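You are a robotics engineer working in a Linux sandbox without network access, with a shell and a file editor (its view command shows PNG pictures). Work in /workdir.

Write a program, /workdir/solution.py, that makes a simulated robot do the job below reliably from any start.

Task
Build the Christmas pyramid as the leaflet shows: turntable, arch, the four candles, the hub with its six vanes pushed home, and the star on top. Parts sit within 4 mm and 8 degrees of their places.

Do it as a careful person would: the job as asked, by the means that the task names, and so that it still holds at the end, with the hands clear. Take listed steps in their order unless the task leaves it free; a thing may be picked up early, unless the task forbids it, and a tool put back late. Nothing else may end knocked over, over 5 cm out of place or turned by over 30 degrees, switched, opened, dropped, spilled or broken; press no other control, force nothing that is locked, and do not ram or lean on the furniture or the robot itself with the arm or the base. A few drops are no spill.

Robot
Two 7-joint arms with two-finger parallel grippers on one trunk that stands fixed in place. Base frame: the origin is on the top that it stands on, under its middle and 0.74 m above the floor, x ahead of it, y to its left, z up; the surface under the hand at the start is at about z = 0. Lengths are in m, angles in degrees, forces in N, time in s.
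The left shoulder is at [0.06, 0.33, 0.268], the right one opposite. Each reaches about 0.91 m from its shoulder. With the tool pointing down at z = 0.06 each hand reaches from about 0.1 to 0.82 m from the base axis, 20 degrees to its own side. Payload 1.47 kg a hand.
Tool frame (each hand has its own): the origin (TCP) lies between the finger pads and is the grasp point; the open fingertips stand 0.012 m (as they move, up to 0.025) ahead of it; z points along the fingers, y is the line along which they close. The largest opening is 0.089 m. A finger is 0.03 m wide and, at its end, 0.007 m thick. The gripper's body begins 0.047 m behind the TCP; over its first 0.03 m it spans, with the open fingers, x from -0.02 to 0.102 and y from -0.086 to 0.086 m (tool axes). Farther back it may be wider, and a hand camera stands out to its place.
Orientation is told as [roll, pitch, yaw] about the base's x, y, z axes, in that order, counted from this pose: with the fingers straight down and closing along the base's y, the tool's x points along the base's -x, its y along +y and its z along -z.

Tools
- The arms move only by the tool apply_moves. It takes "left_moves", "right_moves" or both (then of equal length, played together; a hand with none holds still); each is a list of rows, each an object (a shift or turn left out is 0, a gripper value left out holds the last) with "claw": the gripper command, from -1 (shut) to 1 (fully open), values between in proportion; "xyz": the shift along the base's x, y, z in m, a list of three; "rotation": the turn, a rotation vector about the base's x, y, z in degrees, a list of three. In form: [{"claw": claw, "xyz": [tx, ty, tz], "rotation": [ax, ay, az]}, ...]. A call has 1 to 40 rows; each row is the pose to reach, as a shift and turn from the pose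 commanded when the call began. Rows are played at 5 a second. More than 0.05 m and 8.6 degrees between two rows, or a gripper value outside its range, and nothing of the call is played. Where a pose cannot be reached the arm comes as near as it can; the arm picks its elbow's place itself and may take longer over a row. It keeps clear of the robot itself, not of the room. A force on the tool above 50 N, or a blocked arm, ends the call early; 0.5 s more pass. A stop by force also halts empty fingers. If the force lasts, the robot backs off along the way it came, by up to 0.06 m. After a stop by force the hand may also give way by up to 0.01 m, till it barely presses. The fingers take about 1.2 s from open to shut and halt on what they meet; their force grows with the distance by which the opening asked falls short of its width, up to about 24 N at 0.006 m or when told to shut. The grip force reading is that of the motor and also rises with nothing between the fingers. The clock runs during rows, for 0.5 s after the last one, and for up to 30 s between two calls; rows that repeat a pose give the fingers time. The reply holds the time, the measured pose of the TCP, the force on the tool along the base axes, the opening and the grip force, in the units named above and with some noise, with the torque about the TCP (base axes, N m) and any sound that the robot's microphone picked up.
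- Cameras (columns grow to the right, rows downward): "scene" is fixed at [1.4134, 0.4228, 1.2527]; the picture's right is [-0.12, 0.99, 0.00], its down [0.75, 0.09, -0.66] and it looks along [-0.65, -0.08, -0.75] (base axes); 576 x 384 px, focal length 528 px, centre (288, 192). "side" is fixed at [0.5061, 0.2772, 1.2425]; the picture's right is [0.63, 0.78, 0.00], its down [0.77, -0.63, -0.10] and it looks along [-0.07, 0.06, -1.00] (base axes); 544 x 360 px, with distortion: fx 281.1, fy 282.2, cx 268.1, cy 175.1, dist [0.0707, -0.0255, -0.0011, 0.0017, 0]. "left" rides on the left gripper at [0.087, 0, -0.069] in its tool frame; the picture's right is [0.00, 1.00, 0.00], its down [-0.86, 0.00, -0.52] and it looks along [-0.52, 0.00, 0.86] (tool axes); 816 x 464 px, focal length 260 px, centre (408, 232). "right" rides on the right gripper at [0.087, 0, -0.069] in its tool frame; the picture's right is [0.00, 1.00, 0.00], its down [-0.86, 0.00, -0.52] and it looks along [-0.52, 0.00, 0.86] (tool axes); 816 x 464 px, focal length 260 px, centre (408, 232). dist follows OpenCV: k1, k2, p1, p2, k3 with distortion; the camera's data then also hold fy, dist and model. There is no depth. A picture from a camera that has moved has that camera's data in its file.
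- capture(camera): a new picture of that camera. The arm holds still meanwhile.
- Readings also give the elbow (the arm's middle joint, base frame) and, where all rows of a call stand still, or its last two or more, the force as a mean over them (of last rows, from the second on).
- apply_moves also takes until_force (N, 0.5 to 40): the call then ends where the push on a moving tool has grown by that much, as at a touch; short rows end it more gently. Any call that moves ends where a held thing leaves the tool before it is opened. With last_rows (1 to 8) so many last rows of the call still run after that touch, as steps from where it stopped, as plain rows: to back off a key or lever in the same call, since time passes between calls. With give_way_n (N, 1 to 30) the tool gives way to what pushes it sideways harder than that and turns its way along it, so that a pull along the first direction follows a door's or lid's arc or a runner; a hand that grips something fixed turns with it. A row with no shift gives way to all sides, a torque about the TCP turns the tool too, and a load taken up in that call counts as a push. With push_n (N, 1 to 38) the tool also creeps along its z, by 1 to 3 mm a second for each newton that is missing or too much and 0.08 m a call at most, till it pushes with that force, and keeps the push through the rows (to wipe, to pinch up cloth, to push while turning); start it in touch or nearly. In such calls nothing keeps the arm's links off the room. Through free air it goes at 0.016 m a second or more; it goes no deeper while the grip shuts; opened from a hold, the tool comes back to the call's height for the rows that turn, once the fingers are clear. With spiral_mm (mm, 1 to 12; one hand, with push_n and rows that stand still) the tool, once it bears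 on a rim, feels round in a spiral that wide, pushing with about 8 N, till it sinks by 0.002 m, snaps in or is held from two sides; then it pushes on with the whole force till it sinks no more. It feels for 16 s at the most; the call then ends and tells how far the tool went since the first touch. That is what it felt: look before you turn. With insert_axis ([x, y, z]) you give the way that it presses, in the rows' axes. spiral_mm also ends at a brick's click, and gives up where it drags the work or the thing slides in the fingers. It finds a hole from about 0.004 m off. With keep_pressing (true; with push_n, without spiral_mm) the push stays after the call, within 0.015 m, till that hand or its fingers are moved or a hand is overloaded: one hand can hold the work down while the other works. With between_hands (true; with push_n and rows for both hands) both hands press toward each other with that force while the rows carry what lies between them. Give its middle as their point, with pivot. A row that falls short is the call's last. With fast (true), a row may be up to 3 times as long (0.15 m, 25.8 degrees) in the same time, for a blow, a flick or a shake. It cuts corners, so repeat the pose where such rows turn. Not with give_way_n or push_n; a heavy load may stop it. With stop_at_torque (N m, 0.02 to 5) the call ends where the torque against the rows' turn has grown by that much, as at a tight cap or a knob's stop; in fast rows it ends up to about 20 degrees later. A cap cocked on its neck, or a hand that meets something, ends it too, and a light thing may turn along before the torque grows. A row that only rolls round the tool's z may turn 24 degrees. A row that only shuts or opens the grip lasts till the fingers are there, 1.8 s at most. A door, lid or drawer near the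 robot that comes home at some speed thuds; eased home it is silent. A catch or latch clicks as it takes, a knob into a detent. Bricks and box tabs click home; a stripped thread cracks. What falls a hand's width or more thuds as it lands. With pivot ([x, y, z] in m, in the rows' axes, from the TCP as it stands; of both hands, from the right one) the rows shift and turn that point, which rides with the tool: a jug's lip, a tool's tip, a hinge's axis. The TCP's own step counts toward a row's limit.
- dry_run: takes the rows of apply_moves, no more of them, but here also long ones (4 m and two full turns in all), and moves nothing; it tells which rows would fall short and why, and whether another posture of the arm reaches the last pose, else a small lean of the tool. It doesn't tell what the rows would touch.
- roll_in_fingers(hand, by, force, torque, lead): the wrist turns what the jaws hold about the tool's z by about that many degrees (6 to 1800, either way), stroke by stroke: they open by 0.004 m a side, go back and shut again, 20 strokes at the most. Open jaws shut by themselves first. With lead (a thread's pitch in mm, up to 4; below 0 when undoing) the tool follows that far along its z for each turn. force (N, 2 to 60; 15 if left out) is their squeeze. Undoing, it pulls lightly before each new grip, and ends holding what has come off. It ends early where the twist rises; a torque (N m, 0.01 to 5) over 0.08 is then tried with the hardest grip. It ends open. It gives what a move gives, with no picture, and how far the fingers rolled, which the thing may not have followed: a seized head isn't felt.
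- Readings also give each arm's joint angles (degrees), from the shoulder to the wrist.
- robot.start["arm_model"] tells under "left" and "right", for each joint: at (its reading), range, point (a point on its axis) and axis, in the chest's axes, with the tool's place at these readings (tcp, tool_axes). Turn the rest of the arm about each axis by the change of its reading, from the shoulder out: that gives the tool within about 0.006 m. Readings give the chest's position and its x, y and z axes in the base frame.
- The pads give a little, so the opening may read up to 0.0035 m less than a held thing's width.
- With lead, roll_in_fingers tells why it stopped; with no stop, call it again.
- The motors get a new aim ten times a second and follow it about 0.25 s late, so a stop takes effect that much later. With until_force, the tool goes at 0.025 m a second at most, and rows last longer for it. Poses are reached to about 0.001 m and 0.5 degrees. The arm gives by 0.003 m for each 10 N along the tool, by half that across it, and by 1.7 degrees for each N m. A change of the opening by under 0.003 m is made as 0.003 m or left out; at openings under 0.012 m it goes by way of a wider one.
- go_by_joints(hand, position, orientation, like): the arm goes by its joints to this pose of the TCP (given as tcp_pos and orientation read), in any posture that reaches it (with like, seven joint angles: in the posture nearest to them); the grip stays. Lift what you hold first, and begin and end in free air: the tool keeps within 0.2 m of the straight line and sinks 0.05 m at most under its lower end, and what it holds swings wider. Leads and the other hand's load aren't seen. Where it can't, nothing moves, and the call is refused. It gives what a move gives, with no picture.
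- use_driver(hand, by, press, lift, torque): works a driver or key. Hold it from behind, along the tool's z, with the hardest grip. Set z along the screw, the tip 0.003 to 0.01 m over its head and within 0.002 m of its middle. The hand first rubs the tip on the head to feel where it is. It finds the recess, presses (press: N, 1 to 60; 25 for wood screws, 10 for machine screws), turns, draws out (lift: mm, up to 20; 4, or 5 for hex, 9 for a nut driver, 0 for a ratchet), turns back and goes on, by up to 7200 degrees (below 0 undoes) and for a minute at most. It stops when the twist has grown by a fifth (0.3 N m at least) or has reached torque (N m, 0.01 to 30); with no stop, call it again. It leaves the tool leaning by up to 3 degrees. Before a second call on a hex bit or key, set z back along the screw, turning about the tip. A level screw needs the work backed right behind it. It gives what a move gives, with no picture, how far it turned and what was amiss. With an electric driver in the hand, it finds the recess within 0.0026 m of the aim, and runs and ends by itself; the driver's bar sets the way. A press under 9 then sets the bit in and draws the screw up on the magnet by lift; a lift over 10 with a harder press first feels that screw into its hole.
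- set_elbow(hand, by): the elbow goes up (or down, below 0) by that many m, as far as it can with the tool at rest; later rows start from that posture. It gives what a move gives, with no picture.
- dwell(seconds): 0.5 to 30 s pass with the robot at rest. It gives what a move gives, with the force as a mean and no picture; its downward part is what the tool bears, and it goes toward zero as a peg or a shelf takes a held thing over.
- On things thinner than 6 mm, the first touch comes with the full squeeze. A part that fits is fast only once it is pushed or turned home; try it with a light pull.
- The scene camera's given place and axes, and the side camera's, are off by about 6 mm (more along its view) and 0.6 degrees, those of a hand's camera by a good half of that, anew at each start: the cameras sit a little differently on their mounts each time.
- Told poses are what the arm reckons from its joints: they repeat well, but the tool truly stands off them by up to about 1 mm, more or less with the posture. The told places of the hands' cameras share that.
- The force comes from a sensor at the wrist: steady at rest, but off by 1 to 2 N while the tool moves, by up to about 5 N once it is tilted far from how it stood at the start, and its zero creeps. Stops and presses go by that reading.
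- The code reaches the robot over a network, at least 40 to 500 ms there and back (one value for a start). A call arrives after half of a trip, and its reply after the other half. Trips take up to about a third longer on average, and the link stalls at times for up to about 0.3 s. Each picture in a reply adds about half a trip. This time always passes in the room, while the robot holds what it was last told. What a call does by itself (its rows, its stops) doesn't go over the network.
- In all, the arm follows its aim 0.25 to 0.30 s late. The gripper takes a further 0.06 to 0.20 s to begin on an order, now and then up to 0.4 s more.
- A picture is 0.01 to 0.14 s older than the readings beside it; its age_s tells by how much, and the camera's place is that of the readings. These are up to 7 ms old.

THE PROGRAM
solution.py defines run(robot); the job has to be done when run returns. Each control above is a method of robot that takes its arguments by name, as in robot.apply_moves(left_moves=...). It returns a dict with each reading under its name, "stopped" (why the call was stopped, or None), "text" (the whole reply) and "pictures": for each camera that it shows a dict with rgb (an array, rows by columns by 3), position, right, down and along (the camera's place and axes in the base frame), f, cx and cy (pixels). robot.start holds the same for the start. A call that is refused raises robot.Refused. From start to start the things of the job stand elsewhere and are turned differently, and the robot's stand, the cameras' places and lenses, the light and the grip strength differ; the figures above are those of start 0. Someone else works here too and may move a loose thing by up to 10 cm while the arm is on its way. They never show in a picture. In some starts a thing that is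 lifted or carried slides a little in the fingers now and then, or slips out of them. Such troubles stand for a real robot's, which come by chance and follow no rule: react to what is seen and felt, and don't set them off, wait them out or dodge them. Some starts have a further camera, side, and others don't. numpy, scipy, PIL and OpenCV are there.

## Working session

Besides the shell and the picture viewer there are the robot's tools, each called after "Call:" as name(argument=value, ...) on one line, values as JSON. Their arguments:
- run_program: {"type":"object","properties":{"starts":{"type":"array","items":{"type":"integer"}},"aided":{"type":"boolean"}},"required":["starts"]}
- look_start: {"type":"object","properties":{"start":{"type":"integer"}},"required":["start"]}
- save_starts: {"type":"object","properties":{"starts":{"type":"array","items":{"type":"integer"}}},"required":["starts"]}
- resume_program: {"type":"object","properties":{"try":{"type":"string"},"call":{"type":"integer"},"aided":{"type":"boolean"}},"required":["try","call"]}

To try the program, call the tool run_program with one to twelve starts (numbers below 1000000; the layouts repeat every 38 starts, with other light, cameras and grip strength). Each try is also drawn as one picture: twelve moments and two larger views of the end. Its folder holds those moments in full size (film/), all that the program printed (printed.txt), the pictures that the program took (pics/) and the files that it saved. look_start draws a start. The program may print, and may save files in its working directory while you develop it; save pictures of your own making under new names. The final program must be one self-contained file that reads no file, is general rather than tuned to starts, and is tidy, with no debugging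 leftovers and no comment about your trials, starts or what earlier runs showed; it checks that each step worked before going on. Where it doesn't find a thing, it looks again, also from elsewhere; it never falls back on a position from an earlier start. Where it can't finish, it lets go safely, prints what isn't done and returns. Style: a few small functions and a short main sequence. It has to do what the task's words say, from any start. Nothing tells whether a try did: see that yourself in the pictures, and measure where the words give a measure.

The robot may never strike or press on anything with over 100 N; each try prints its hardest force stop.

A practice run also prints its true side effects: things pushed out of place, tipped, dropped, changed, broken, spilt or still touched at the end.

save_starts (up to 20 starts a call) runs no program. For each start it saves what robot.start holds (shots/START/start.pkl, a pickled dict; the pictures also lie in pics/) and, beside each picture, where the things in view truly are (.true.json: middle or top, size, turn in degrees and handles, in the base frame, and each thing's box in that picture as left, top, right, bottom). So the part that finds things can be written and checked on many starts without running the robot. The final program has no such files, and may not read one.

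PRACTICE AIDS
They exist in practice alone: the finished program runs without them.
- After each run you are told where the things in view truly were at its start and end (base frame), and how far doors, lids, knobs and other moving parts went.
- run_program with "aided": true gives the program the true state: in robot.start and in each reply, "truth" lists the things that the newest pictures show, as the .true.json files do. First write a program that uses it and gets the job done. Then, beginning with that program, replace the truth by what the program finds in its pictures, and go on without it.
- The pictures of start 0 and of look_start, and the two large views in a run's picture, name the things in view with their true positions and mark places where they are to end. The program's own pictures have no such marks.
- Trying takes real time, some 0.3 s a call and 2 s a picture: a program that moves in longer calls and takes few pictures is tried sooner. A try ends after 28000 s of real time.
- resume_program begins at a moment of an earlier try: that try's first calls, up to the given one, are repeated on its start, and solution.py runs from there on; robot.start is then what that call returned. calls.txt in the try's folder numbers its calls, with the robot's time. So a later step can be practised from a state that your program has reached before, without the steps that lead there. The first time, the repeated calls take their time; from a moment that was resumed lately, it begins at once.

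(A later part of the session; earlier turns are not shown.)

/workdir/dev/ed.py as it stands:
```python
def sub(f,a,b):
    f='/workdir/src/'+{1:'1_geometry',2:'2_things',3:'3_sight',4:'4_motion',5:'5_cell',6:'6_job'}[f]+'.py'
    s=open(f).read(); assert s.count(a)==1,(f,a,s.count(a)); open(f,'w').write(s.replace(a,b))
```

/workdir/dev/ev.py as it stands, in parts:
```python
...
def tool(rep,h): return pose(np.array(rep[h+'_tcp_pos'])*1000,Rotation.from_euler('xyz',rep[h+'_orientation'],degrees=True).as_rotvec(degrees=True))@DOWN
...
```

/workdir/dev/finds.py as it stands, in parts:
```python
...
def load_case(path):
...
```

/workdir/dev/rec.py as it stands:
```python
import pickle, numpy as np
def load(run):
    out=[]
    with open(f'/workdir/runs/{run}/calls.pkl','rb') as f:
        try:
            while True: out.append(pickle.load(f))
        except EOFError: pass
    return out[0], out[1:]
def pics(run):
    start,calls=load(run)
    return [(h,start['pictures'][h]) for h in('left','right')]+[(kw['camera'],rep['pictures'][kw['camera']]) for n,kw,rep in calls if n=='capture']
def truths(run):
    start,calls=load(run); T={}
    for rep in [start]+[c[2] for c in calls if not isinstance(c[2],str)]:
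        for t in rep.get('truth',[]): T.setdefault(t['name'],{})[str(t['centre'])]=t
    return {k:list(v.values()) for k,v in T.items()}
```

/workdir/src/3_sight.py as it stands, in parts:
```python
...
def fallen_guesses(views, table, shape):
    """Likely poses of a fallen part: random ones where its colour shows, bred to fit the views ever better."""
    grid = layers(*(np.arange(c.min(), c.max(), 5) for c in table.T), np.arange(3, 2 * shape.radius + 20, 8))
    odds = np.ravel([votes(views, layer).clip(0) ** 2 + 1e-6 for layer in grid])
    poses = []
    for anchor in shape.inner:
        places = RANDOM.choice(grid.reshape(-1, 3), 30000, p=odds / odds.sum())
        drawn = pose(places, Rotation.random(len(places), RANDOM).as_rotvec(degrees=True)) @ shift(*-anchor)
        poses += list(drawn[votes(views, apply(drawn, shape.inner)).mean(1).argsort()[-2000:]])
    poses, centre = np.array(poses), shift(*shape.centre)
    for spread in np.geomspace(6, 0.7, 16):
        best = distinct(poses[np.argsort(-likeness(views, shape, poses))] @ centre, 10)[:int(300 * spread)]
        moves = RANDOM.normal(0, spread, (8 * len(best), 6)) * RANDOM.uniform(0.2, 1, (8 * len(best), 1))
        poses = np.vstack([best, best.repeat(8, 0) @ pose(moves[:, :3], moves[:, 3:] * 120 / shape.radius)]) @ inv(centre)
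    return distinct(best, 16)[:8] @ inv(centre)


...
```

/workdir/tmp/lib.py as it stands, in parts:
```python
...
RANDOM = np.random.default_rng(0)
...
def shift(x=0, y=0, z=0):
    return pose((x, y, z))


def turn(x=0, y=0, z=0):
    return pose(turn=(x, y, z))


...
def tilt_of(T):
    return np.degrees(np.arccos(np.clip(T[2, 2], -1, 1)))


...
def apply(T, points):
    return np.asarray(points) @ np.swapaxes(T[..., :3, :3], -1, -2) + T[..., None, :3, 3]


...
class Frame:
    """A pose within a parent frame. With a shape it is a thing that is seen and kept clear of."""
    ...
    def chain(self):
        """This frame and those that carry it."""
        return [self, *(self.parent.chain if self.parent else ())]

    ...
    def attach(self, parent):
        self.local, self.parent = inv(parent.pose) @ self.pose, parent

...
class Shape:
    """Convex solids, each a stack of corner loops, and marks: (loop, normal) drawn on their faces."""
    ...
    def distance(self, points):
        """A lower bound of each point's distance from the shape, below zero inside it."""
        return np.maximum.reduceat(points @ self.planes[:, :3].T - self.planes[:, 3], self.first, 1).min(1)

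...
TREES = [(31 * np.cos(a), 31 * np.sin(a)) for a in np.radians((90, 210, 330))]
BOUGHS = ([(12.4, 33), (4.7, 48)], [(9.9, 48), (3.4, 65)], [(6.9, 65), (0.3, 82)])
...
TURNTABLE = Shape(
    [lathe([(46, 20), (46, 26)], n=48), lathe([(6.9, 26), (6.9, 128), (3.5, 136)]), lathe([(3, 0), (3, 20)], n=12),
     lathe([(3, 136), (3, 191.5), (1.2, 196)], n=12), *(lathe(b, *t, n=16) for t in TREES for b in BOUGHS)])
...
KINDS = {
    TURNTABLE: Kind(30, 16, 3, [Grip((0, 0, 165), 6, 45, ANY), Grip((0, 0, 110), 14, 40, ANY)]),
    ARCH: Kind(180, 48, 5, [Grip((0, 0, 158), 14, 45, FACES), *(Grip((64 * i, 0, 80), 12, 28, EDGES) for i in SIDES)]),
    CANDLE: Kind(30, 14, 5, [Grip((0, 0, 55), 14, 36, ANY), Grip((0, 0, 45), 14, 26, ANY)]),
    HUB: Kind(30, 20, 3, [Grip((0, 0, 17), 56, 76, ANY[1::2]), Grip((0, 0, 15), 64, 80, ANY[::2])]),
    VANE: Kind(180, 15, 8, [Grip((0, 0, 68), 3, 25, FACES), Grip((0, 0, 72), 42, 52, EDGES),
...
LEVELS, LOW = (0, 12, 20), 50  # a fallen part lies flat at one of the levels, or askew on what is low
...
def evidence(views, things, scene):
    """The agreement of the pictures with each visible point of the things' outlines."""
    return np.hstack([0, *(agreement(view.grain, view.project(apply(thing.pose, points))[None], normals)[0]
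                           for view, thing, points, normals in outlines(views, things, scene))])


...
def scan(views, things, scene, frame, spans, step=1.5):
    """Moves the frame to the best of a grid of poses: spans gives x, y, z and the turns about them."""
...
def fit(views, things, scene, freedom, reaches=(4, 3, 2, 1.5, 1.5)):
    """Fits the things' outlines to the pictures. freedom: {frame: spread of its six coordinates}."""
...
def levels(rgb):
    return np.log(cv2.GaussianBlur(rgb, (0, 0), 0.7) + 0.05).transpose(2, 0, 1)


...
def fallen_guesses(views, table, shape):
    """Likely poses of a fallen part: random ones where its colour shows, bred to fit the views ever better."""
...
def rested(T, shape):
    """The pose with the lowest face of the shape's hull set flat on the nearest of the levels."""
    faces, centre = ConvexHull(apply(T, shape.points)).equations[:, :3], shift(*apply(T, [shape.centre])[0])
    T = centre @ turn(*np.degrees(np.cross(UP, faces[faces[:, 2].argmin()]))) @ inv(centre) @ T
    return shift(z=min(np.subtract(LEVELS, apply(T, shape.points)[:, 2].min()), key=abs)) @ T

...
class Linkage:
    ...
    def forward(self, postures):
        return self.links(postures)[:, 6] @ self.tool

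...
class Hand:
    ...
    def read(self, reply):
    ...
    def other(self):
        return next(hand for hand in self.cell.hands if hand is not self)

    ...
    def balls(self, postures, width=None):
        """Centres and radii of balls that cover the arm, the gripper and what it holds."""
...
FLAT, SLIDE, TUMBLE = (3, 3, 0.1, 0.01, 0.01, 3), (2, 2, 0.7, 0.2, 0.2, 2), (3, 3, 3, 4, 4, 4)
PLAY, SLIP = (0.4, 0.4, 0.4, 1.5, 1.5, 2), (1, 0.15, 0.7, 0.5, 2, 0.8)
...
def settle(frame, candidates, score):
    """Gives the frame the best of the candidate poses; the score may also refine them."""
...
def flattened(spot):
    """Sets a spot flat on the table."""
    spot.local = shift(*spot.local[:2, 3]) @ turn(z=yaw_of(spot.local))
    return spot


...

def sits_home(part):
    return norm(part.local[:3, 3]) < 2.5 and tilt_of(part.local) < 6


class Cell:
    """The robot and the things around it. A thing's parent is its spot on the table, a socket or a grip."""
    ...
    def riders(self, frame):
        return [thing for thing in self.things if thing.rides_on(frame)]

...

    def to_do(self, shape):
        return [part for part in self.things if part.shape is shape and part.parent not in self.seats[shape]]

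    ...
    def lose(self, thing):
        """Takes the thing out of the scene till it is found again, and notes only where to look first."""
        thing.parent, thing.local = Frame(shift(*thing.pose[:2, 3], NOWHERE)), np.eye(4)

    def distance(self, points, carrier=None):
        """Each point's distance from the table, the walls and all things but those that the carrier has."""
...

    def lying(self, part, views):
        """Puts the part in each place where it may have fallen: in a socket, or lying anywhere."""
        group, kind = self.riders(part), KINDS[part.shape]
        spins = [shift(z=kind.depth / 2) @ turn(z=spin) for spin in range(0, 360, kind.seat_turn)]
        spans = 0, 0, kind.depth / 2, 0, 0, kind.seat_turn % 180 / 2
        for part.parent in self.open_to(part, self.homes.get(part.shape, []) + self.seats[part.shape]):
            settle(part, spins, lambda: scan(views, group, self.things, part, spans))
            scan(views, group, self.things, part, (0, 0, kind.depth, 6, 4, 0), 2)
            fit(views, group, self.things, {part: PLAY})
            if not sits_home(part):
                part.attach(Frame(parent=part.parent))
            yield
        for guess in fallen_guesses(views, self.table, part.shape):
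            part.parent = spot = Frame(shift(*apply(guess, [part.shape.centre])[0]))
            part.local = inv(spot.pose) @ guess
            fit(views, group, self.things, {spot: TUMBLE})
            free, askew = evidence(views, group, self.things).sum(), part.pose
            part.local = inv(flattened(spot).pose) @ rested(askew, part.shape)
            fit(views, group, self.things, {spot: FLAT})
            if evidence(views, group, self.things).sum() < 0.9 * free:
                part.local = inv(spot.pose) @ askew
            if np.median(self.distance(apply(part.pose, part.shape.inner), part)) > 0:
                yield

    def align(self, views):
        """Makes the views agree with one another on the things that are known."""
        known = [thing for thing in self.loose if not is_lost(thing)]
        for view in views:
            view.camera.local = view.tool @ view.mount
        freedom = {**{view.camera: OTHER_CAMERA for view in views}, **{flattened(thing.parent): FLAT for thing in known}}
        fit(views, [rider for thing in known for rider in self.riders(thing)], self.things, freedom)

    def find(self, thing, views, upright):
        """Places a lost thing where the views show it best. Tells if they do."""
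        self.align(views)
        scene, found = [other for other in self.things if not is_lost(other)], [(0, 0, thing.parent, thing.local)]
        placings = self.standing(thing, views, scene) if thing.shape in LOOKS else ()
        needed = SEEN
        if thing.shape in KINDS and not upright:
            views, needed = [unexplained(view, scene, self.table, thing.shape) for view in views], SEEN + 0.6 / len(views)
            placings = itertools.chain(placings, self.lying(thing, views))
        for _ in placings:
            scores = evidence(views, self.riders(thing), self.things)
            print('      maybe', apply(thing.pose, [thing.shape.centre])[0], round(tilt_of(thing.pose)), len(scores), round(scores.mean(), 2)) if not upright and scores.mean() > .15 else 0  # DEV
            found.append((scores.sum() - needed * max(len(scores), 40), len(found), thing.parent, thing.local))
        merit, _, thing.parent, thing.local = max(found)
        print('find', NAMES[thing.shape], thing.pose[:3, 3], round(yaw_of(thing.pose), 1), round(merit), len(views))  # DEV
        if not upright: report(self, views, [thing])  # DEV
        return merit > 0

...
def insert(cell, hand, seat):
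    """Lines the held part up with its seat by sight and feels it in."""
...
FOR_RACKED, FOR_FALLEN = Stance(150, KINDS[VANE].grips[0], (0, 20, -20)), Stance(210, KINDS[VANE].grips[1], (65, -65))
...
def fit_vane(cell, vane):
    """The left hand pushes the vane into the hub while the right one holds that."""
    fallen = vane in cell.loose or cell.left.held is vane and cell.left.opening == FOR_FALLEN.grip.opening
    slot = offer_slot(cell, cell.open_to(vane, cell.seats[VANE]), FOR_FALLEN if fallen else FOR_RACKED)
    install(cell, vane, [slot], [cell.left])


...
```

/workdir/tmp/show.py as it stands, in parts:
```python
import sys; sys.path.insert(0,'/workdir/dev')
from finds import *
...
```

```bash
cd /workdir; export OMP_NUM_THREADS=1; python - <<'E'
import sys; sys.path.insert(0,'dev')
from ed import sub
sub(5,"            found.append((scores.sum() - needed * max(len(scores), 40), len(found), thing.parent, thing.local))","            merit = scores.sum() - needed * max(len(scores), 40)\n            found.append((merit * (1.5 if thing.holder else 1), len(found), thing.parent, thing.local))")
E
cat src/[1-6]*.py > tmp/lib.py; cat tmp/c1.txt tmp/c2.txt; (timeout 570 python dev/finds.py cases/036_start1000* cases/036_start1002_09* > tmp/f1.txt 2>&1 &); timeout 570 python dev/finds.py cases/036_start100[148]* cases/036_start1010* cases/036_start1003_10* 2>&1 | cut -c1-200; sleep 5; cut -c1-200 tmp/f1.txt
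```

```text
036_start1000 stopped differs capture apply_moves 280
036_start1001_09_vane [652. 259.   9.] 171 4:6s err [ 1.  -1.8 -0. ] tilt 100 low 0.3  support 0.91 
036_start1001_10_vane [581. 642.   2.] 180 4:6s err [ 2.4 -0.2 -0.5] tilt 90 low 0.0  support 0.91 
036_start1001_11_vane [627. 193.   2.] 180 4:6s err [-0.1 -1.6 -0.5] tilt 90 low 0.0  support 0.91 
036_start1001_12_vane [620. 760.   2.] 180 4:6s err [ -4.9 -10.2  11.5] tilt 90 low 12.0  support 0.77 
036_start1001_13_vane [683. 451.   9.] 170 4:6s err [ 2.  -0.9 -1. ] tilt 82 low -0.2  support 0.84 
036_start1001_14_vane [739. 520.   2.] 180 4:7s err [ 4.  -0.3 -0.5] tilt 90 low -0.0  support 0.87 
036_start1001_15_vane [563. 312.  55.] 92 4:7s err [ 1.2 -0.6  2.3] tilt 2 low 14.2 socket support 0.65 
036_start1004_09_vane [389. 416.   2.] 0 4:6s err [ 0.6 -0.4 -0.5] tilt 90 low -0.0  support 0.92 
036_start1004_10_vane [583. 317.  55.] 88 4:6s err [ 0.5 -1.4  0.2] tilt 3 low 12.0  support 0.66 
036_start1004_11_vane [551. 256.  58.] 91 4:6s err [ 0.2 -0.3  0.1] tilt 12 low 14.8  support 0.63 
036_start1004_12_vane [732. 420.   2.] 180 4:6s err [ 0.4 -0.8 -0.5] tilt 90 low -0.0  support 0.90 
036_start1004_13_vane [500. 609.   2.] 180 4:6s err [-0.  -1.8 -0.5] tilt 90 low 0.0  support 0.90 
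036_start1008_09_turntable [128. 181.  98.] 0 4:9s err [ 1.2 -0.4  0. ] tilt 0 low 0.0  support 0.69 
036_start1008_10_arch [204.  88.  94.] 0 4:7s err [0.3 0.1 1. ] tilt 0 low 12.9 socket support 0.68 
036_start1008_11_candle [465. 451.  37.] 0 4:6s err [-0.8 -0.6  0.3] tilt 0 low 0.0  support 0.89 
036_start1010_09_turntable [ 96. 101.  98.] 0 4:9s err [ 0.5 -0.4 -0. ] tilt 0 low -0.0  support 0.70 
036_start1010_10_arch [  39. -151.    7.] 90 4:7s err [ 1.5  0.2 -0. ] tilt 90 low -0.0  support 0.89 
036_start1010_11_candle [397. 438.   7.] 90 4:7s err [-1.3  0.6 -0.1] tilt 90 low -0.0  support 0.88 
036_start1010_12_candle [483. 414.  49.] 0 4:7s err [0.1 0.1 0.2] tilt 0 low 12.0  support 0.82 
036_start1010_13_candle [583. 216.   7.] 90 4:7s err [-0.4 -0.2 -0.1] tilt 90 low -0.0  support 0.89 
036_start1010_14_hub [442.  89.  19.] 0 4:8s err [-0.3 -0.2  0. ] tilt 0 low 0.0  support 0.86 
036_start1010_15_star [ 273. -169.   26.] 0 4:8s err [ 1.2 -0.1 -0.5] tilt 0 low 0.0  support 0.51 
036_start1003_10_arch [162. 113.  93.] 12 4:7s err [0.4 0.2 1.1] tilt 12 low 12.3  support 0.78 
036_start1000_09_vane [503. 592.   2.] 180 4:6s err [ 0.9  1.3 -0.5] tilt 90 low -0.0  support 0.91 
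036_start1000_10_vane [641. 554.   2.] 180 4:6s err [ 1.   0.3 -0.5] tilt 90 low 0.0  support 0.91 
036_start1000_11_vane [580. 656.   2.] 180 4:6s err [ 0.1  1.  -0.5] tilt 90 low 0.0  support 0.90 
036_start1000_12_vane [705. 368.  55.] 88 4:6s err [1.6 0.3 1. ] tilt 3 low 12.9 socket support 0.69 
036_start1000_13_vane [672. 530.   2.] 180 4:6s err [ 1.6  0.9 -0.5] tilt 90 low -0.0  support 0.90 
036_start1000_14_vane [683. 524.   2.] 180 4:7s err [ 1.1  1.7 -0.5] tilt 90 low -0.0  support 0.91 
036_start1002_09_vane [678. 295.  55.] 90 4:6s err [0.3 0.5 3.1] tilt 2 low 15.1 socket support 0.65 
```

```bash
cd /workdir; export OMP_NUM_THREADS=1; python - <<'E'
import sys; sys.path.insert(0,'dev')
from ed import sub
sub(5,"            merit = scores.sum() - needed * max(len(scores), 40)\n            found.append((merit * (1.5 if thing.holder else 1), len(found), thing.parent, thing.local))","            found.append((scores.sum() - needed * max(len(scores), 40), len(found), thing.parent, thing.local))")
s=open('src/5_cell.py').read()
i,j=s.index("    def lying("),s.index("    def align(")
s=s[:i]+'''    def socketed(self, part, views):
        """Puts the part in each socket that it may be in."""
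        group, kind = self.riders(part), KINDS[part.shape]
        spins = [shift(z=kind.depth / 2) @ turn(z=spin) for spin in range(0, 360, kind.seat_turn)]
        spans = 0, 0, kind.depth / 2, 0, 0, kind.seat_turn % 180 / 2
        for part.parent in self.sockets_for(part):
            settle(part, spins, lambda: scan(views, group, self.things, part, spans))
            scan(views, group, self.things, part, (0, 0, kind.depth, 6, 4, 0), 2)
            fit(views, group, self.things, {part: PLAY})
            if not is_home(part.local):
                part.attach(Frame(parent=part.parent))
            yield

    def lying(self, part, views):
        """Puts the part in each place where it may have fallen, and flat on what is below if that fits as well."""
        group, sockets = self.riders(part), self.sockets_for(part)
        room = lambda T: self.distance(apply(T, part.shape.inner), part)
        for guess in fallen_guesses(views, self.table, part.shape):
            part.parent = spot = Frame(shift(*apply(guess, [part.shape.centre])[0]))
            part.local = inv(spot.pose) @ guess
            fit(views, group, self.things, {spot: TUMBLE})
            best, askew = evidence(views, group, self.things).sum(), part.pose
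            flat = max((shift(z=height) @ rested(askew, part.shape) for height in LEVELS), key=lambda T: room(T).min() > 0)
            part.local = inv(flattened(spot).pose) @ flat
            scan(views, group, self.things, spot, (12, 12, 0, 0, 0, 4))
            fit(views, group, self.things, {spot: FLAT})
            if evidence(views, group, self.things).sum() < 0.9 * best:
                part.local = inv(spot.pose) @ askew
            part.attach(next((socket for socket in sockets if is_home(inv(socket.pose) @ part.pose)), spot))
            if np.median(room(part.pose)) > 0:
                yield

'''+s[j:]
open('src/5_cell.py','w').write(s)
sub(5,'''def sits_home(part):
    return norm(part.local[:3, 3]) < 2.5 and tilt_of(part.local) < 6
''','''def is_home(T):
    """Whether a part with this pose in its socket is all the way in."""
    return norm(T[:3, 3]) < 2.5 and tilt_of(T) < 6
''')
sub(6,"if not sits_home(part):","if not is_home(part.local):")
sub(5,'''    def to_do(self, shape):''','''    def sockets_for(self, part):
        sockets = self.homes.get(part.shape, []) + self.seats[part.shape]
        return [socket for socket in sockets if self.riders(socket) in ([], self.riders(part))]

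    def to_do(self, shape):''')
sub(5,"placings = itertools.chain(placings, self.lying(thing, views))","placings = itertools.chain(placings, self.socketed(thing, views), self.lying(thing, views))")
sub(3,'''set flat on the nearest of the levels."""''','''set flat on the table."""''')
sub(3,"shift(z=min(np.subtract(LEVELS, apply(T, shape.points)[:, 2].min()), key=abs)) @ T","shift(z=-apply(T, shape.points)[:, 2].min()) @ T")
sub(6,"fallen = vane in cell.loose or cell.left.held is vane and cell.left.opening == FOR_FALLEN.grip.opening","fallen = vane in cell.loose and tilt_of(vane.pose) > 30\n    fallen |= cell.left.held is vane and cell.left.opening == FOR_FALLEN.grip.opening")
E
grep -n sits_home src/*.py; cat src/[1-6]*.py > tmp/lib.py;  (timeout 570 python dev/finds.py cases/036_start100[0239]* cases/029* > tmp/f1.txt 2>&1 &); timeout 570 python dev/finds.py cases/036_start100[1468]* cases/036_start1010* cases/030* > tmp/f2.txt 2>&1; sleep 15; cat tmp/f1.txt tmp/f2.txt | sed 's/036_start//; s/support//' | cut -c1-120
```

```text
1000_09_vane [503. 592.   2.] 180 4:7s err [ 0.9  1.3 -0.5] tilt 90 low -0.0   0.91 
1000_10_vane [641. 554.   2.] 180 4:7s err [ 1.   0.3 -0.5] tilt 90 low 0.0   0.91 
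1000_11_vane [580. 656.   2.] 180 4:6s err [ 0.1  1.  -0.5] tilt 90 low 0.0   0.90 
1000_12_vane [705. 368.  55.] 88 4:7s err [1.6 0.3 1. ] tilt 3 low 12.9 socket  0.69 
1000_13_vane [672. 530.   2.] 180 4:7s err [ 1.6  0.9 -0.5] tilt 90 low -0.0   0.90 
1000_14_vane [683. 524.   2.] 180 4:7s err [ 1.1  1.7 -0.5] tilt 90 low -0.0   0.91 
1002_09_vane [678. 295.  55.] 90 4:6s err [ 1.6 -0.4 -0.1] tilt 1 low 11.9 socket  0.71 
1002_10_vane [714. 373.  54.] 75 4:6s 8:12s 12:17s 16:24s NOT FOUND
1003_09_turntable [100. 138.  98.] 0 4:9s err [-0.  -0.6  0. ] tilt 0 low 0.0   0.67 
1003_10_arch [162. 113.  93.] 12 4:7s err [0.4 0.2 1.2] tilt 12 low 12.5   0.78 
1009_09_turntable [221. 109. 110.] 0 4:9s err [ 0.6 -0.6 -0. ] tilt 0 low 12.0   0.67 
1009_10_arch [274. 203.  79.] 116 4:7s err [ 0.6 -1.   1. ] tilt 116 low 6.4   0.79 
029_start233_09_vane [337. 501.   2.] 180 4:6s err [ 0.8  0.1 -0.5] tilt 90 low -0.0   0.91 
029_start233_10_vane [444. 362.   8.] 28 4:6s err [0.5 0.2 0.5] tilt 85 low -0.5   0.86 
029_start233_11_vane [411. 296.  22.] 0 4:7s err [ 1.2  0.2 -0.5] tilt 90 low 20.0   0.91 
029_start233_12_vane [555. 299.  55.] 84 4:6s 8:12s err [ 0.4 -1.2 -0.1] tilt 6 low 11.9 socket  0.65 
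029_start234_09_vane [440. 458.  43.] 87 4:6s err [ 0.2 -0.6 -0.7] tilt 178 low -0.8   0.79 
029_start235_09_vane [490. 489.   2.] 0 4:6s err [-1.8  0.  -0.5] tilt 90 low -0.0   0.91 
029_start235_10_vane [525. 362.   2.] 0 4:6s err [-0.6  0.3 -0.5] tilt 90 low -0.0   0.90 
029_start235_11_vane [385. 234.  37.] 26 4:6s err [-0.6 -0.2 -1. ] tilt 103 low 20.1   0.86 
029_start235_12_vane [382. 222.  22.] 0 4:7s err [ 0.1 -0.6 -0.5] tilt 90 low 20.0   0.90 
1001_09_vane [652. 259.   9.] 171 4:7s err [ 1.  -1.8 -0. ] tilt 100 low 0.3   0.91 
1001_10_vane [581. 642.   2.] 180 4:7s err [ 2.4 -0.2 -0.5] tilt 90 low 0.0   0.91 
1001_11_vane [627. 193.   2.] 180 4:7s err [-0.1 -1.6 -0.5] tilt 90 low 0.0   0.91 
1001_12_vane [620. 760.   2.] 180 4:7s err [ 2.9  0.8 -0.5] tilt 90 low 0.0   0.88 
1001_13_vane [683. 451.   9.] 170 4:7s err [ 2.  -0.9 -1. ] tilt 82 low -0.2   0.84 
1001_14_vane [739. 520.   2.] 180 4:7s err [ 3.9 -0.3 -0.5] tilt 90 low -0.0   0.87 
1001_15_vane [563. 312.  55.] 92 4:7s err [ 1.1 -0.7  0.4] tilt 2 low 12.4 socket  0.67 
1004_09_vane [389. 416.   2.] 0 4:6s err [ 0.6 -0.4 -0.5] tilt 90 low -0.0   0.92 
1004_10_vane [583. 317.  55.] 88 4:6s err [ 0.5 -1.4  0.2] tilt 3 low 12.0 socket  0.66 
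1004_11_vane [551. 256.  58.] 91 4:7s err [ 0.2 -0.3  0.1] tilt 12 low 14.8   0.63 
1004_12_vane [732. 420.   2.] 180 4:6s err [ 0.4 -0.8 -0.5] tilt 90 low -0.0   0.90 
1004_13_vane [500. 609.   2.] 180 4:6s err [-0.  -1.8 -0.5] tilt 90 low 0.0   0.90 
1006_09_turntable [317. 147.  26.] 104 4:10s NOT FOUND
1006_10_arch [172.  68.  94.] 0 4:7s err [-0.1  0.5  0.7] tilt 0 low 12.6 socket  0.69 
1006_11_candle [530. 313.  37.] 0 4:7s err [ 0.4 -0.4  0.3] tilt 0 low 0.0   0.82 
1008_09_turntable [128. 181.  98.] 0 4:9s err [ 1.2 -0.4  0. ] tilt 0 low 0.0   0.69 
1008_10_arch [204.  88.  94.] 0 4:7s err [0.3 0.1 1. ] tilt 0 low 12.9 socket  0.68 
1008_11_candle [465. 451.  37.] 0 4:7s err [-0.8 -0.6  0.3] tilt 0 low 0.0   0.88 
1010_09_turntable [ 96. 101.  98.] 0 4:9s err [ 0.5 -0.4 -0. ] tilt 0 low -0.0   0.70 
1010_10_arch [  39. -151.    7.] 90 4:7s err [ 1.5  0.2 -0. ] tilt 90 low -0.0   0.89 
1010_11_candle [397. 438.   7.] 90 4:6s err [-1.2  0.6 -0.1] tilt 90 low -0.0   0.89 
1010_12_candle [483. 414.  49.] 0 4:6s err [ 0.2  0.2 -0.4] tilt 1 low 11.2 socket  0.80 
1010_13_candle [583. 216.   7.] 90 4:6s err [-0.4 -0.2 -0.1] tilt 90 low -0.0   0.89 
1010_14_hub [442.  89.  19.] 0 4:7s err [-0.3 -0.2  0. ] tilt 0 low 0.0   0.86 
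1010_15_star [ 273. -169.   26.] 0 4:8s err [ 1.1 -0.1 -0.3] tilt 1 low 0.0   0.52 
030_start236_08_star [392.  64.  26.] 0 9:6s err [-0.2 -0.3 -0.4] tilt 0 low 0.1   0.56 
030_start236_09_turntable [127. -24.  47.] 89 4:10s err [ 2.1 -1.6 -1.1] tilt 90 low 0.0   0.64 
030_start237_09_turntable [148. 219.  26.] 104 4:9s err [0.4 0.1 0.3] tilt 105 low -0.0   0.65 
030_start238_09_turntable [ 67. 213.  26.] 104 4:9s err [1.7 1.2 0.3] tilt 105 low -0.0   0.55 
030_start239_09_turntable [487. 164.  98.] 0 4:9s err [ 0.3 -0.2 -0. ] tilt 0 low -0.0   0.67 
030_start239_10_arch [194.  16.  14.] 94 4:7s err [-1.   0.4 -0.9] tilt 94 low -0.7   0.84 
030_start239_11_candle [690. 464.   7.] 90 4:6s 8:11s 12:16s err [ 1.  -3.3 -0.1] tilt 90 low 0.0   0.86 
```

```bash
cd /workdir; export OMP_NUM_THREADS=1; cat > tmp/recall.py <<'E'
import sys; sys.path.insert(0,'/workdir/dev')
from finds import *
exec(os.environ.get('PATCH',''))
for path in sys.argv[2:]:
    cell,thing,views,c=load_case(path); true=np.array(c['true'][0]['centre'])*1000; res=[]; t=time.time()
    for k in range(int(sys.argv[1])):
        cell.lose(thing); thing.shape.__dict__.pop('inner',0)
        with contextlib.redirect_stdout(out:=io.StringIO()): ok=cell.find(thing,views[:4],False)
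        res.append(f"{out.getvalue().split()[-2]}({norm(apply(thing.pose,[thing.shape.centre])[0]-true):.0f})" if ok else '-')
    print(os.path.basename(path)[:-4],*res,f'{(time.time()-t)/len(res):.0f}s',flush=True)
E
(python tmp/recall.py 8 cases/036_start1006_09* cases/030_start236_09* cases/036_start1009_10* cases/029_start235_11* > tmp/f1.txt 2>&1 &); python tmp/recall.py 8 cases/030_start237_09* cases/030_start238_09* cases/030_start239_10* cases/036_start1003_10*; sleep 10; cat tmp/f1.txt
```

```text
030_start237_09_turntable 112(0) 116(1) 113(1) 52(1) 114(1) 115(1) 55(1) 114(1) 11s
030_start238_09_turntable - 39(1) 40(1) - - 6(1) 6(1) 42(1) 10s
030_start239_10_arch 271(1) 271(1) 272(1) 272(1) 273(1) 271(1) 269(1) 272(1) 7s
036_start1003_10_arch 211(1) 210(1) 210(1) 210(1) 207(1) 210(1) 211(1) 211(1) 7s
036_start1006_09_turntable 239(1) 242(1) 237(1) 235(1) 241(1) 238(1) - - 12s
030_start236_09_turntable 62(3) 65(3) 63(3) - 63(3) - - 64(3) 12s
036_start1009_10_arch 172(1) 172(2) 172(2) 170(2) 173(2) 173(2) 172(2) 173(2) 7s
```

```bash
cd /workdir; export OMP_NUM_THREADS=1; cat tmp/f1.txt | tail -1; cat > tmp/p1.py <<'E'
import inspect
src=inspect.getsource(lib.fallen_guesses)
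V=os.environ['V']
if 't' in V: src=src.replace("RANDOM.normal(0, spread, (8 * len(best), 6)) * RANDOM.uniform(0.2, 1, (8 * len(best), 1))","0.4 * spread * RANDOM.standard_t(2, (8 * len(best), 6))")
if 'r' in V: src=src.replace("np.geomspace(6, 0.7, 16)","np.geomspace(10, 0.7, 24)").replace("int(300 * spread)","int(200 * spread)")
if 'd' in V: src=src.replace("@ centre, 10)","@ centre, 5 + 2 * spread)")
exec(src,lib.__dict__)
if 'w' in V:
    old=lib.Shape.inner.func
    def inner(self):
        p=self.centre+self.radius*RANDOM.uniform(-1,1,(100000,3))*(0.5,0.5,1); p=p[self.distance(p)<-1]
        return p[(norm(p[:,:2],axis=1)<7)|(p[:,2]<26)][:16]
    lib.Shape.inner=functools.cached_property(inner); lib.Shape.inner.__set_name__(lib.Shape,'inner')
if 'u' in V:
    def inner(self):
        p=self.centre+self.radius*RANDOM.uniform(-1,1,(20000,3)); p=p[self.distance(p)<-1]; out=[p[0]]
        while len(out)<16: out.append(p[cdist(p,out).min(1).argmax()])
        return np.array(out)
    lib.Shape.inner=functools.cached_property(inner); lib.Shape.inner.__set_name__(lib.Shape,'inner')
E
export PATCH="$(cat tmp/p1.py)"; C="cases/036_start1006_09* cases/030_start236_09* cases/030_start238_09*"; (for v in t w; do echo $v; V=$v python tmp/recall.py 7 $C; done > tmp/f1.txt 2>&1 &); for v in u td; do echo $v; V=$v python tmp/recall.py 7 $C; done; sleep 20; cat tmp/f1.txt
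```

```text
029_start235_11_vane 98(1) 97(2) 97(1) 98(1) 95(1) 97(1) 98(1) 95(1) 6s
u
036_start1006_09_turntable 247(1) 6(0) 237(1) 236(1) 242(1) 238(1) 241(1) 10s
030_start236_09_turntable - - 67(3) 79(3) - 59(3) 65(3) 11s
030_start238_09_turntable 41(1) - - - 41(1) 44(1) - 10s
td
036_start1006_09_turntable - - 242(1) 2(1) 241(1) - - 11s
030_start236_09_turntable 79(3) 62(3) 74(3) 80(3) 64(3) 74(3) 61(3) 10s
030_start238_09_turntable - 42(1) - 43(1) - 42(1) - 9s
t
036_start1006_09_turntable 238(1) 99(1) 242(1) 241(1) 236(1) - 236(1) 10s
030_start236_09_turntable 78(3) 70(3) 66(3) 73(3) 64(3) 70(3) 64(3) 11s
030_start238_09_turntable - 42(1) 0(1) 43(1) 41(1) 43(1) 0(2) 10s
w
036_start1006_09_turntable 242(1) 247(1) 237(1) 240(1) 241(1) 241(1) 241(1) 11s
030_start236_09_turntable 74(3) 69(3) 62(3) 76(3) 75(3) 79(3) 69(3) 11s
030_start238_09_turntable 41(1) 42(1) 41(1) 43(1) 41(1) 43(1) 43(1) 10s
```

```bash
cd /workdir; export OMP_NUM_THREADS=1; python - <<'E'
import sys; sys.path.insert(0,'dev')
from ed import sub
sub(3,"RANDOM.normal(0, spread, (8 * len(best), 6)) * RANDOM.uniform(0.2, 1, (8 * len(best), 1))","0.4 * spread * RANDOM.standard_t(2, (8 * len(best), 6))")
sub(2,"for t in TREES for b in BOUGHS)])\n","for t in TREES for b in BOUGHS)])\nTURNTABLE.inner = Shape(TURNTABLE.solids[:2]).inner  # only the disc and the column are wood\n")
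E
cat src/[1-6]*.py > tmp/lib.py; sed -i "s/; thing.shape.__dict__.pop('inner',0)//" tmp/recall.py; (python tmp/recall.py 5 cases/036_start1006_09* cases/030_start23[678]_09* cases/036_start1009_10* cases/036_start1003_10* cases/029_start235_1[12]*  > tmp/f1.txt 2>&1 &); python tmp/recall.py 5 cases/029_start233_1[01]* cases/029_start234* cases/036_start1004_11* cases/036_start1001_{09,12,13}* cases/036_start1010_1[1345]* ; sleep 30; cat tmp/f1.txt
```

```text
029_start233_10_vane 82(1) 84(0) 83(0) 83(0) 82(0) 7s
029_start233_11_vane 106(1) 107(1) 107(1) 107(1) 107(1) 8s
029_start234_09_vane 40(2) 43(2) 42(2) 43(2) 42(2) 7s
036_start1004_11_vane 23(1) 23(1) 22(1) 28(0) 22(1) 7s
036_start1001_09_vane 132(2) 128(2) 130(2) 132(2) 130(2) 8s
036_start1001_12_vane 9(53) 37(3) 37(3) 8(51) 37(3) 8s
036_start1001_13_vane 92(2) 92(3) 94(3) 92(3) 92(3) 8s
036_start1010_11_candle 60(1) 60(1) 61(1) 60(1) 61(1) 8s
036_start1010_13_candle 80(0) 80(0) 80(0) 80(0) 80(0) 7s
036_start1010_14_hub 172(0) 171(1) 171(1) 171(1) 171(1) 9s
036_start1010_15_star 15(1) 15(1) 14(2) 16(2) 16(2) 10s
036_start1006_09_turntable 242(1) 247(1) 241(1) 241(1) 242(1) 12s
030_start236_09_turntable 61(3) 80(3) 75(3) 62(3) 72(3) 13s
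030_start237_09_turntable 117(1) 116(1) 118(1) 115(1) 115(1) 11s
030_start238_09_turntable 41(1) 43(1) 40(1) 43(1) 41(1) 11s
036_start1009_10_arch 171(1) 169(2) 170(2) 169(2) 172(2) 8s
036_start1003_10_arch 210(1) 210(1) 210(1) 211(1) 210(1) 8s
029_start235_11_vane 97(2) 97(1) 97(2) 98(1) 98(1) 7s
029_start235_12_vane 133(1) 133(1) 133(1) 133(1) 133(1) 8s
```

```bash
cd /workdir; export OMP_NUM_THREADS=1; python - <<'E'
import sys; sys.path.insert(0,'dev')
from ed import sub
sub(5,"room = lambda T: self.distance(apply(T, part.shape.inner), part)","room = lambda T: self.distance(apply(T, part.shape.points), part)")
sub(5,'''            flat = max((shift(z=height) @ rested(askew, part.shape) for height in LEVELS), key=lambda T: room(T).min() > 0)
            part.local = inv(flattened(spot).pose) @ flat
''','''            flats = [shift(z=height) @ rested(askew, part.shape) for height in LEVELS]
            part.local = inv(flattened(spot).pose) @ max(flats, key=lambda T: room(T).min() > -2)
''')
sub(5,"if np.median(room(part.pose)) > 0:","if room(part.pose).min() < 5 and np.median(room(part.pose)) > -1:")
E
cat src/[1-6]*.py > tmp/lib.py; cat > tmp/t4.py <<'E'
import sys,pickle,glob,os; sys.path.insert(0,'/workdir/tmp'); sys.path.insert(0,'/workdir/dev')
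from lib import *
from rec import load
np.set_printoptions(precision=0, suppress=True, linewidth=200)
for run in ['036_start1000','036_start1001','036_start1004','035_start137','031_start219','031_start238']:
    st,calls=load(run)
    class R: start=st
    cell=Cell(R); last=st; pend=0
    for i,(n,kw,rep) in enumerate(calls):
        if n=='go_by_joints' and (isinstance(rep,str) or pend):
            for h in cell.hands: h.read(last)
            h=cell.left if kw['hand']=='left' else cell.right; P=np.linspace(h.posture,kw['like'],30); tool=h.linkage.forward(P)[:,:3,3]
            c,r=h.balls(P); o,orr=h.other.balls(h.other.posture); d=np.array([(cdist(x,o[0])-r[:,None]-orr).min() for x in c])
            print(run[4:],i,kw['hand'][0],'REF '+rep[:22] if isinstance(rep,str) else 'ok',h.posture,np.array(kw['like']),'swing %.0f'%norm(tool-np.linspace(tool[0],tool[-1],30),axis=1).max(),'sag %.0f'%(min(tool[0,2],tool[-1,2])-tool[:,2].min()),'arm %.0f end %.0f'%(d.min(),d[-1]),'z',tool[[0,-1],2])
            pend=3 if isinstance(rep,str) else pend-1
        elif n!='go_by_joints': pend=0
        if not isinstance(rep,str) and n!='capture': last=rep
E
python tmp/t4.py | cut -c1-220
```

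```text
start1000 518 l REF it found no way there; [-12.  12.  -2.  98. -54.  68.  99.] [ -22.   22.   -2.   98.   28.  112. -110.] swing 91 sag 34 arm 56 end 56 z [326. 231.]
start1000 519 l ok [-12.  12.  -2.  98. -54.  68.  99.] [-11.  11.  -1.  90. -51.  74.  91.] swing 2 sag 0 arm 84 end 96 z [326. 396.]
start1000 520 l REF it found no way there; [-11.  11.  -2.  90. -51.  74.  91.] [ -22.   22.   -2.   98.   28.  112. -110.] swing 89 sag 18 arm 56 end 56 z [396. 231.]
start1000 521 l ok [-11.  11.  -2.  90. -51.  74.  91.] [-10.  13.  -1.  78. -49.  82.  83.] swing 2 sag 0 arm 95 end 110 z [396. 466.]
start1000 522 l REF it found no way there; [-10.  13.  -2.  78. -49.  82.  84.] [ -22.   22.   -2.   98.   28.  112. -110.] swing 89 sag 7 arm 56 end 56 z [464. 231.]
start1000 523 l ok [-10.  13.  -2.  78. -49.  82.  84.] [ -9.  18.  -2.  60. -48.  91.  74.] swing 3 sag 0 arm 92 end 92 z [464. 534.]
start1001 433 l REF it found no way there; [ -41.   24.   44.   97.   -1.   77. -127.] [-29.   8.  -6. 105.  24. 115. 147.] swing 39 sag 4 arm 34 end 93 z [199. 284.]
start1001 434 l REF it found no way there; [ -41.   24.   44.   97.   -1.   77. -127.] [-48.  32.   1.  48.  56. 127. 149.] swing 41 sag 0 arm 34 end 159 z [199. 476.]
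start1001 435 l ok [ -41.   24.   44.   97.   -1.   77. -127.] [-51. -17.   8. 107.  -3.  74.  38.] swing 57 sag 0 arm 34 end 168 z [199. 421.]
start1001 436 l ok [-51. -17.   8. 107.  -3.  74.  38.] [-23.  46. -12.  93.  48. 139. 147.] swing 73 sag 0 arm 77 end 77 z [421. 210.]
start1001 527 l REF it found no way there; [-11.  11.  -1. 101. -54.  67. 100.] [ -22.   21.   -2.   99.   28.  112. -110.] swing 92 sag 35 arm 53 end 53 z [324. 232.]
start1001 528 l ok [-11.  11.  -1. 101. -54.  67. 100.] [-11.   9.  -0.  92. -52.  74.  92.] swing 2 sag 0 arm 75 end 88 z [324. 394.]
start1001 529 l REF it found no way there; [-10.   9.  -1.  92. -52.  73.  92.] [ -22.   21.   -2.   99.   28.  112. -110.] swing 90 sag 18 arm 54 end 54 z [395. 232.]
start1001 530 l ok [-10.   9.  -1.  92. -52.  73.  92.] [-10.  11.  -0.  81. -50.  81.  84.] swing 2 sag 0 arm 88 end 107 z [395. 465.]
start1001 531 l REF it found no way there; [-10.  11.  -1.  80. -50.  81.  84.] [ -22.   21.   -2.   99.   28.  112. -110.] swing 89 sag 7 arm 54 end 54 z [465. 232.]
start1001 532 l ok [-10.  11.  -1.  80. -50.  81.  84.] [ -9.  16.  -1.  63. -49.  90.  75.] swing 3 sag 0 arm 99 end 99 z [465. 535.]
start1001 533 l REF it found no way there; [ -8.  16.  -1.  63. -49.  90.  75.] [ -22.   21.   -2.   99.   28.  112. -110.] swing 91 sag 1 arm 54 end 54 z [534. 232.]
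start1001 534 l ok [ -8.  16.  -1.  63. -49.  90.  75.] [-16.  -6.  -1.  99.  -5.  96. -17.] swing 22 sag 0 arm 98 end 109 z [534. 365.]
start1001 535 l ok [-11.  -6.  -5.  99.  -6.  96. -17.] [ -22.   21.   -2.   99.   28.  112. -110.] swing 18 sag 0 arm 49 end 53 z [365. 232.]
start1004 535 l REF it found no way there; [-13.  45.   2.  86. -41.  85. 142.] [ -16.   16.   -3.  105.   28.  111. -111.] swing 42 sag 0 arm 52 end 52 z [ 65. 233.]
start1004 536 l ok [-13.  45.   2.  86. -41.  85. 142.] [-12.  34.   2.  81. -40.  98. 132.] swing 6 sag 0 arm 77 end 92 z [ 65. 215.]
start1004 537 l REF it found no way there; [-11.  34.   0.  81. -40.  98. 131.] [ -16.   16.   -3.  105.   28.  111. -111.] swing 48 sag 29 arm 52 end 52 z [216. 233.]
start1004 538 l ok [-11.  34.   0.  81. -40.  98. 131.] [ -8.  32.  -1.  60. -43. 115. 117.] swing 8 sag 0 arm 84 end 84 z [216. 366.]
start1004 539 l REF it found no way there; [ -7.  33.  -3.  60. -42. 115. 116.] [ -16.   16.   -3.  105.   28.  111. -111.] swing 51 sag 3 arm 52 end 52 z [366. 233.]
start1004 540 l ok [ -7.  33.  -3.  60. -42. 115. 116.] [-13.  -3.  -1. 100.  -4. 102.   3.] swing 12 sag 0 arm 82 end 115 z [366. 338.]
start1004 541 l ok [ -9.  -2.  -6. 100.  -4. 103.   3.] [ -16.   16.   -3.  105.   28.  111. -111.] swing 14 sag 0 arm 50 end 52 z [338. 233.]
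start137 369 l REF it found no way there; [-62.  18.  52.  36.  -2.  99.  85.] [-13.  40. -13.  94.  46. 131. 150.] swing 106 sag 0 arm 76 end 77 z [663. 213.]
start137 370 l ok [-62.  18.  52.  36.  -2.  99.  85.] [-28.  -1.  10.  91.  11. 104. 118.] swing 51 sag 0 arm 137 end 137 z [663. 382.]
start137 371 l ok [-35.  -1.  17.  91.  11. 104. 118.] [-13.  40. -13.  94.  46. 131. 150.] swing 18 sag 0 arm 70 end 78 z [381. 213.]
start137 487 l REF it found no way there; [ -6.  27.   5.  78. -54.  81. 101.] [ -17.   13.   -5.  111.   30.  108. -110.] swing 91 sag 31 arm 55 end 55 z [325. 232.]
start137 488 l ok [ -6.  27.   5.  78. -54.  81. 101.] [ -5.  28.   5.  67. -53.  88.  93.] swing 2 sag 0 arm 72 end 76 z [325. 395.]
start137 489 l REF it found no way there; [ -5.  28.   4.  67. -52.  88.  93.] [ -17.   13.   -5.  111.   30.  108. -110.] swing 88 sag 15 arm 55 end 55 z [395. 232.]
start137 490 l REF it found no way there; [ -5.  28.   4.  67. -52.  88.  93.] [ -20.   20.   -7.   94.   29.  118. -110.] swing 91 sag 25 arm 75 end 85 z [395. 269.]
start137 491 l ok [ -5.  28.   4.  67. -52.  88.  93.] [-11.  -5.  -0. 103.  -6.  95.  -8.] swing 19 sag 0 arm 75 end 127 z [395. 335.]
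start137 492 l ok [-16.  -5.   4. 103.  -5.  95.  -9.] [ -17.   13.   -5.  111.   30.  108. -110.] swing 21 sag 0 arm 55 end 55 z [334. 232.]
start219 208 l REF it found no way there; [-65.   8.  16.  40.  20.  93.  75.] [-17.  50. -12.  78.  48. 138. 154.] swing 120 sag 0 arm 77 end 77 z [711. 211.]
start219 209 l ok [-65.   8.  16.  40.  20.  93.  75.] [-40.  -0.   1.  88.  17. 104. 114.] swing 37 sag 0 arm 158 end 163 z [711. 406.]
start219 210 l ok [-54.  -0.  15.  88.  17. 104. 114.] [-17.  50. -12.  78.  48. 138. 154.] swing 16 sag 0 arm 77 end 77 z [405. 211.]
start219 241 l REF it found no way there; [-63.  -3.  24.  59.  14.  87.  81.] [-17.  49. -12.  78.  48. 137. 154.] swing 95 sag 0 arm 79 end 79 z [676. 213.]
start219 242 l ok [-63.  -3.  24.  59.  14.  87.  81.] [-37.  -4.   3.  93.  16. 102. 117.] swing 28 sag 0 arm 162 end 170 z [676. 396.]
start219 243 l ok [-38.  -4.   4.  93.  16. 102. 117.] [-17.  49. -12.  78.  48. 137. 154.] swing 15 sag 0 arm 77 end 79 z [396. 213.]
start219 305 l REF it found no way there; [-14.  36.  10.  84.  -6.  62.  47.] [-42.  35.   1.  37.  56. 125. 156.] swing 50 sag 0 arm 62 end 168 z [130. 504.]
start219 306 l ok [-14.  36.  10.  84.  -6.  62.  47.] [-29. -30.   0. 118.   0.  92. 154.] swing 64 sag 0 arm 62 end 151 z [130. 391.]
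start219 307 l ok [-28. -30.  -0. 118.  -0.  92. 154.] [-17.  49. -12.  78.  48. 137. 154.] swing 15 sag 0 arm 64 end 74 z [391. 211.]
start219 337 l REF it found no way there; [-79.   9.  54.  42.   2.  93.  90.] [-17.  48. -12.  80.  48. 136. 154.] swing 97 sag 0 arm 72 end 73 z [697. 213.]
start219 338 l ok [-79.   9.  54.  42.   2.  93.  90.] [-52. -11.  27.  80.   1.  93.  90.] swing 29 sag 0 arm 162 end 173 z [697. 535.]
start219 339 l ok [-53. -11.  28.  80.   2.  93.  89.] [-17.  48. -12.  80.  48. 136. 154.] swing 45 sag 0 arm 68 end 74 z [536. 213.]
start238 275 l REF it found no way there; [-33.  37.  17.  37.   4.  72.  23.] [-19.  42. -14.  92.  50. 132. 152.] swing 126 sag 17 arm 78 end 78 z [492. 213.]
start238 276 l ok [-33.  37.  17.  37.   4.  72.  23.] [-25.   5.   1.  91.  14.  97.  88.] swing 30 sag 0 arm 128 end 134 z [492. 347.]
start238 277 l ok [-27.   5.   3.  91.  13.  97.  88.] [-19.  42. -14.  92.  50. 132. 152.] swing 29 sag 0 arm 72 end 77 z [347. 213.]
```

```bash
cd /workdir; cat dev/fake.py
```

```text
# kinematic stand-in: true places, no pictures; checks that the planner finds its way in every layout
import sys,time,pickle,io,contextlib,traceback; sys.path.insert(0,'/workdir/dev'); sys.path.insert(0,'/workdir/tmp')
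import lib; from lib import *; from truth import truth
np.set_printoptions(precision=1, suppress=True, linewidth=200)
class Fake:
    class Refused(Exception): pass
    def __init__(s,k):
        s.start=pickle.load(open(f'/workdir/shots/{k}/start.pkl','rb')); s.k=k; s.t=0; s.n=0; s.worst=[]
        s.L={h:Linkage(s.start,h) for h in('left','right')}; s.q={h:np.array(s.start[h+'_joint angles']) for h in s.L}; s.w={h:88.7 for h in s.L}
        s.start={**s.start,**s.reply()}
    def reply(s):
        r={'stopped':None}
        for h in s.L:
            T=s.L[h].forward(s.q[h])[0]
            r[h+'_tcp_pos']=T[:3,3]/1000; r[h+'_orientation']=Rotation.from_matrix((T@DOWN)[:3,:3]).as_euler('xyz',degrees=True); r[h+'_joint angles']=s.q[h]; r[h+'_width']=s.w[h]/1000; r[h+'_force']=[0,0,0]
        return r
    def go_by_joints(s,hand,position,orientation,like):
        s.t+=np.abs(s.q[hand]-like).max()/45+1; s.n+=1; s.q[hand]=np.array(like)
        if VERB: print('     go',hand,np.round(like),np.array(position)*1000)
        return s.reply()
    def apply_moves(s,**kw):
        for h in s.L:
            rows=kw.get(h+'_moves',[]); T0=s.L[h].forward(s.q[h])[0]
            for r in rows:
                if 'claw' in r: s.w[h]=(r['claw']+1)/2*89 or WIDTH[0]
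                if 'xyz' in r:
                    c=T0[:3,3]+np.array(kw.get('pivot',(0,0,0)))*1000; G=pose(c+np.array(r['xyz'])*1000,r['rotation'])@shift(*-c)@T0
                    q,ok=s.L[h].inverse(G,s.q[h]); s.q[h]=q[0]
                    if not ok[0]: s.worst.append('short '+h)
            s.t+=len(rows)*.2+.25
        s.n+=1
        return s.reply()
WIDTH=[0]; take0=lib.take
def take(hand,part,grasp): WIDTH[0]=grasp.grip.width; take0(hand,part,grasp)
lib.take=take
def survey(self):
    T=truth(self.robot.k); self.robot.cell=self
    T.setdefault('pyramid base',[{'centre':[.364,.201] if self.robot.k==23 else [.4,.237],'yaw':45,'foot_top_z':[0]}]); T.setdefault('leaflet',[{'centre':[.64,.781],'yaw':53,'foot_top_z':[0]}])
    f=lambda t:shift(*(np.array(t['centre'][:2])*1000),t['foot_top_z'][0]*1000)@turn(z=t['yaw'])
    for hand in self.hands:
        for x,y,yaw in SURVEY[hand.name]:
            if not list(self.views_from([(hand,x,y,yaw)])): print('{noview',hand.name,x,y,yaw)
    for thing in self.loose:
        n=NAMES[thing.shape]
        if thing.shape is RACK:
            P=np.array([t['centre'] for t in T['pyramid vane']])*1000; yaw=T['pyramid vane'][0]['yaw']+90; thing.parent.local=shift(*P.mean(0)[:2])@turn(z=yaw)
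        elif thing.shape is BLOCK:
            P=np.array([t['centre'] for t in T['pyramid candle']])*1000; thing.parent.local=shift(*P.mean(0)[:2])@turn(z=T['pyramid candle'][0]['yaw'])
        elif thing.shape is BOARD:
            thing.parent.local=f(T['pyramid arch'][0])@shift(0,-45,-12)
        else: thing.parent.local=f(T[[k for k in T if k.endswith(n)][0]][0])
    self.table=np.array([(996,600),(852,744),(380,920),(-20,520),(-100,280),(-84,-248),(-20,-304),(156,-328),(996,520)],np.float32)
    if hasattr(self,'surveyed'): self.surveyed()
Cell.survey=survey; Cell.check=Cell.glance=lambda *a,**k:[]; Hand.look=lambda s:1
VERB='-v' in sys.argv
if __name__=='__main__':
  for k in map(int,[a for a in sys.argv[1:] if a!='-v']):
    r=Fake(k); t=time.time(); out=io.StringIO(); err=''
    try:
        with contextlib.redirect_stdout(sys.stdout if VERB else out): lib.run(r)
    except Exception: err=traceback.format_exc()
    L=out.getvalue().split('\n')
    print(k,f'{time.time()-t:.0f}s sim {r.t:.0f} n {r.n}',' '.join(l.split()[1][:2]+l.split()[2][0].upper()+l.split()[3]+('' if l.split()[5]=='0' else '/'+l.split()[5])+('' if l.split()[7]=='0' else '*') for l in L if l.startswith('choose')),'W',max([int(l.split()[1]) for l in L if l.startswith('   watch')]+[0]),list(dict.fromkeys(l[:60] for l in L if l.startswith(('{no','Not','Trying')))),set(r.worst) or '',err,flush=True)
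```

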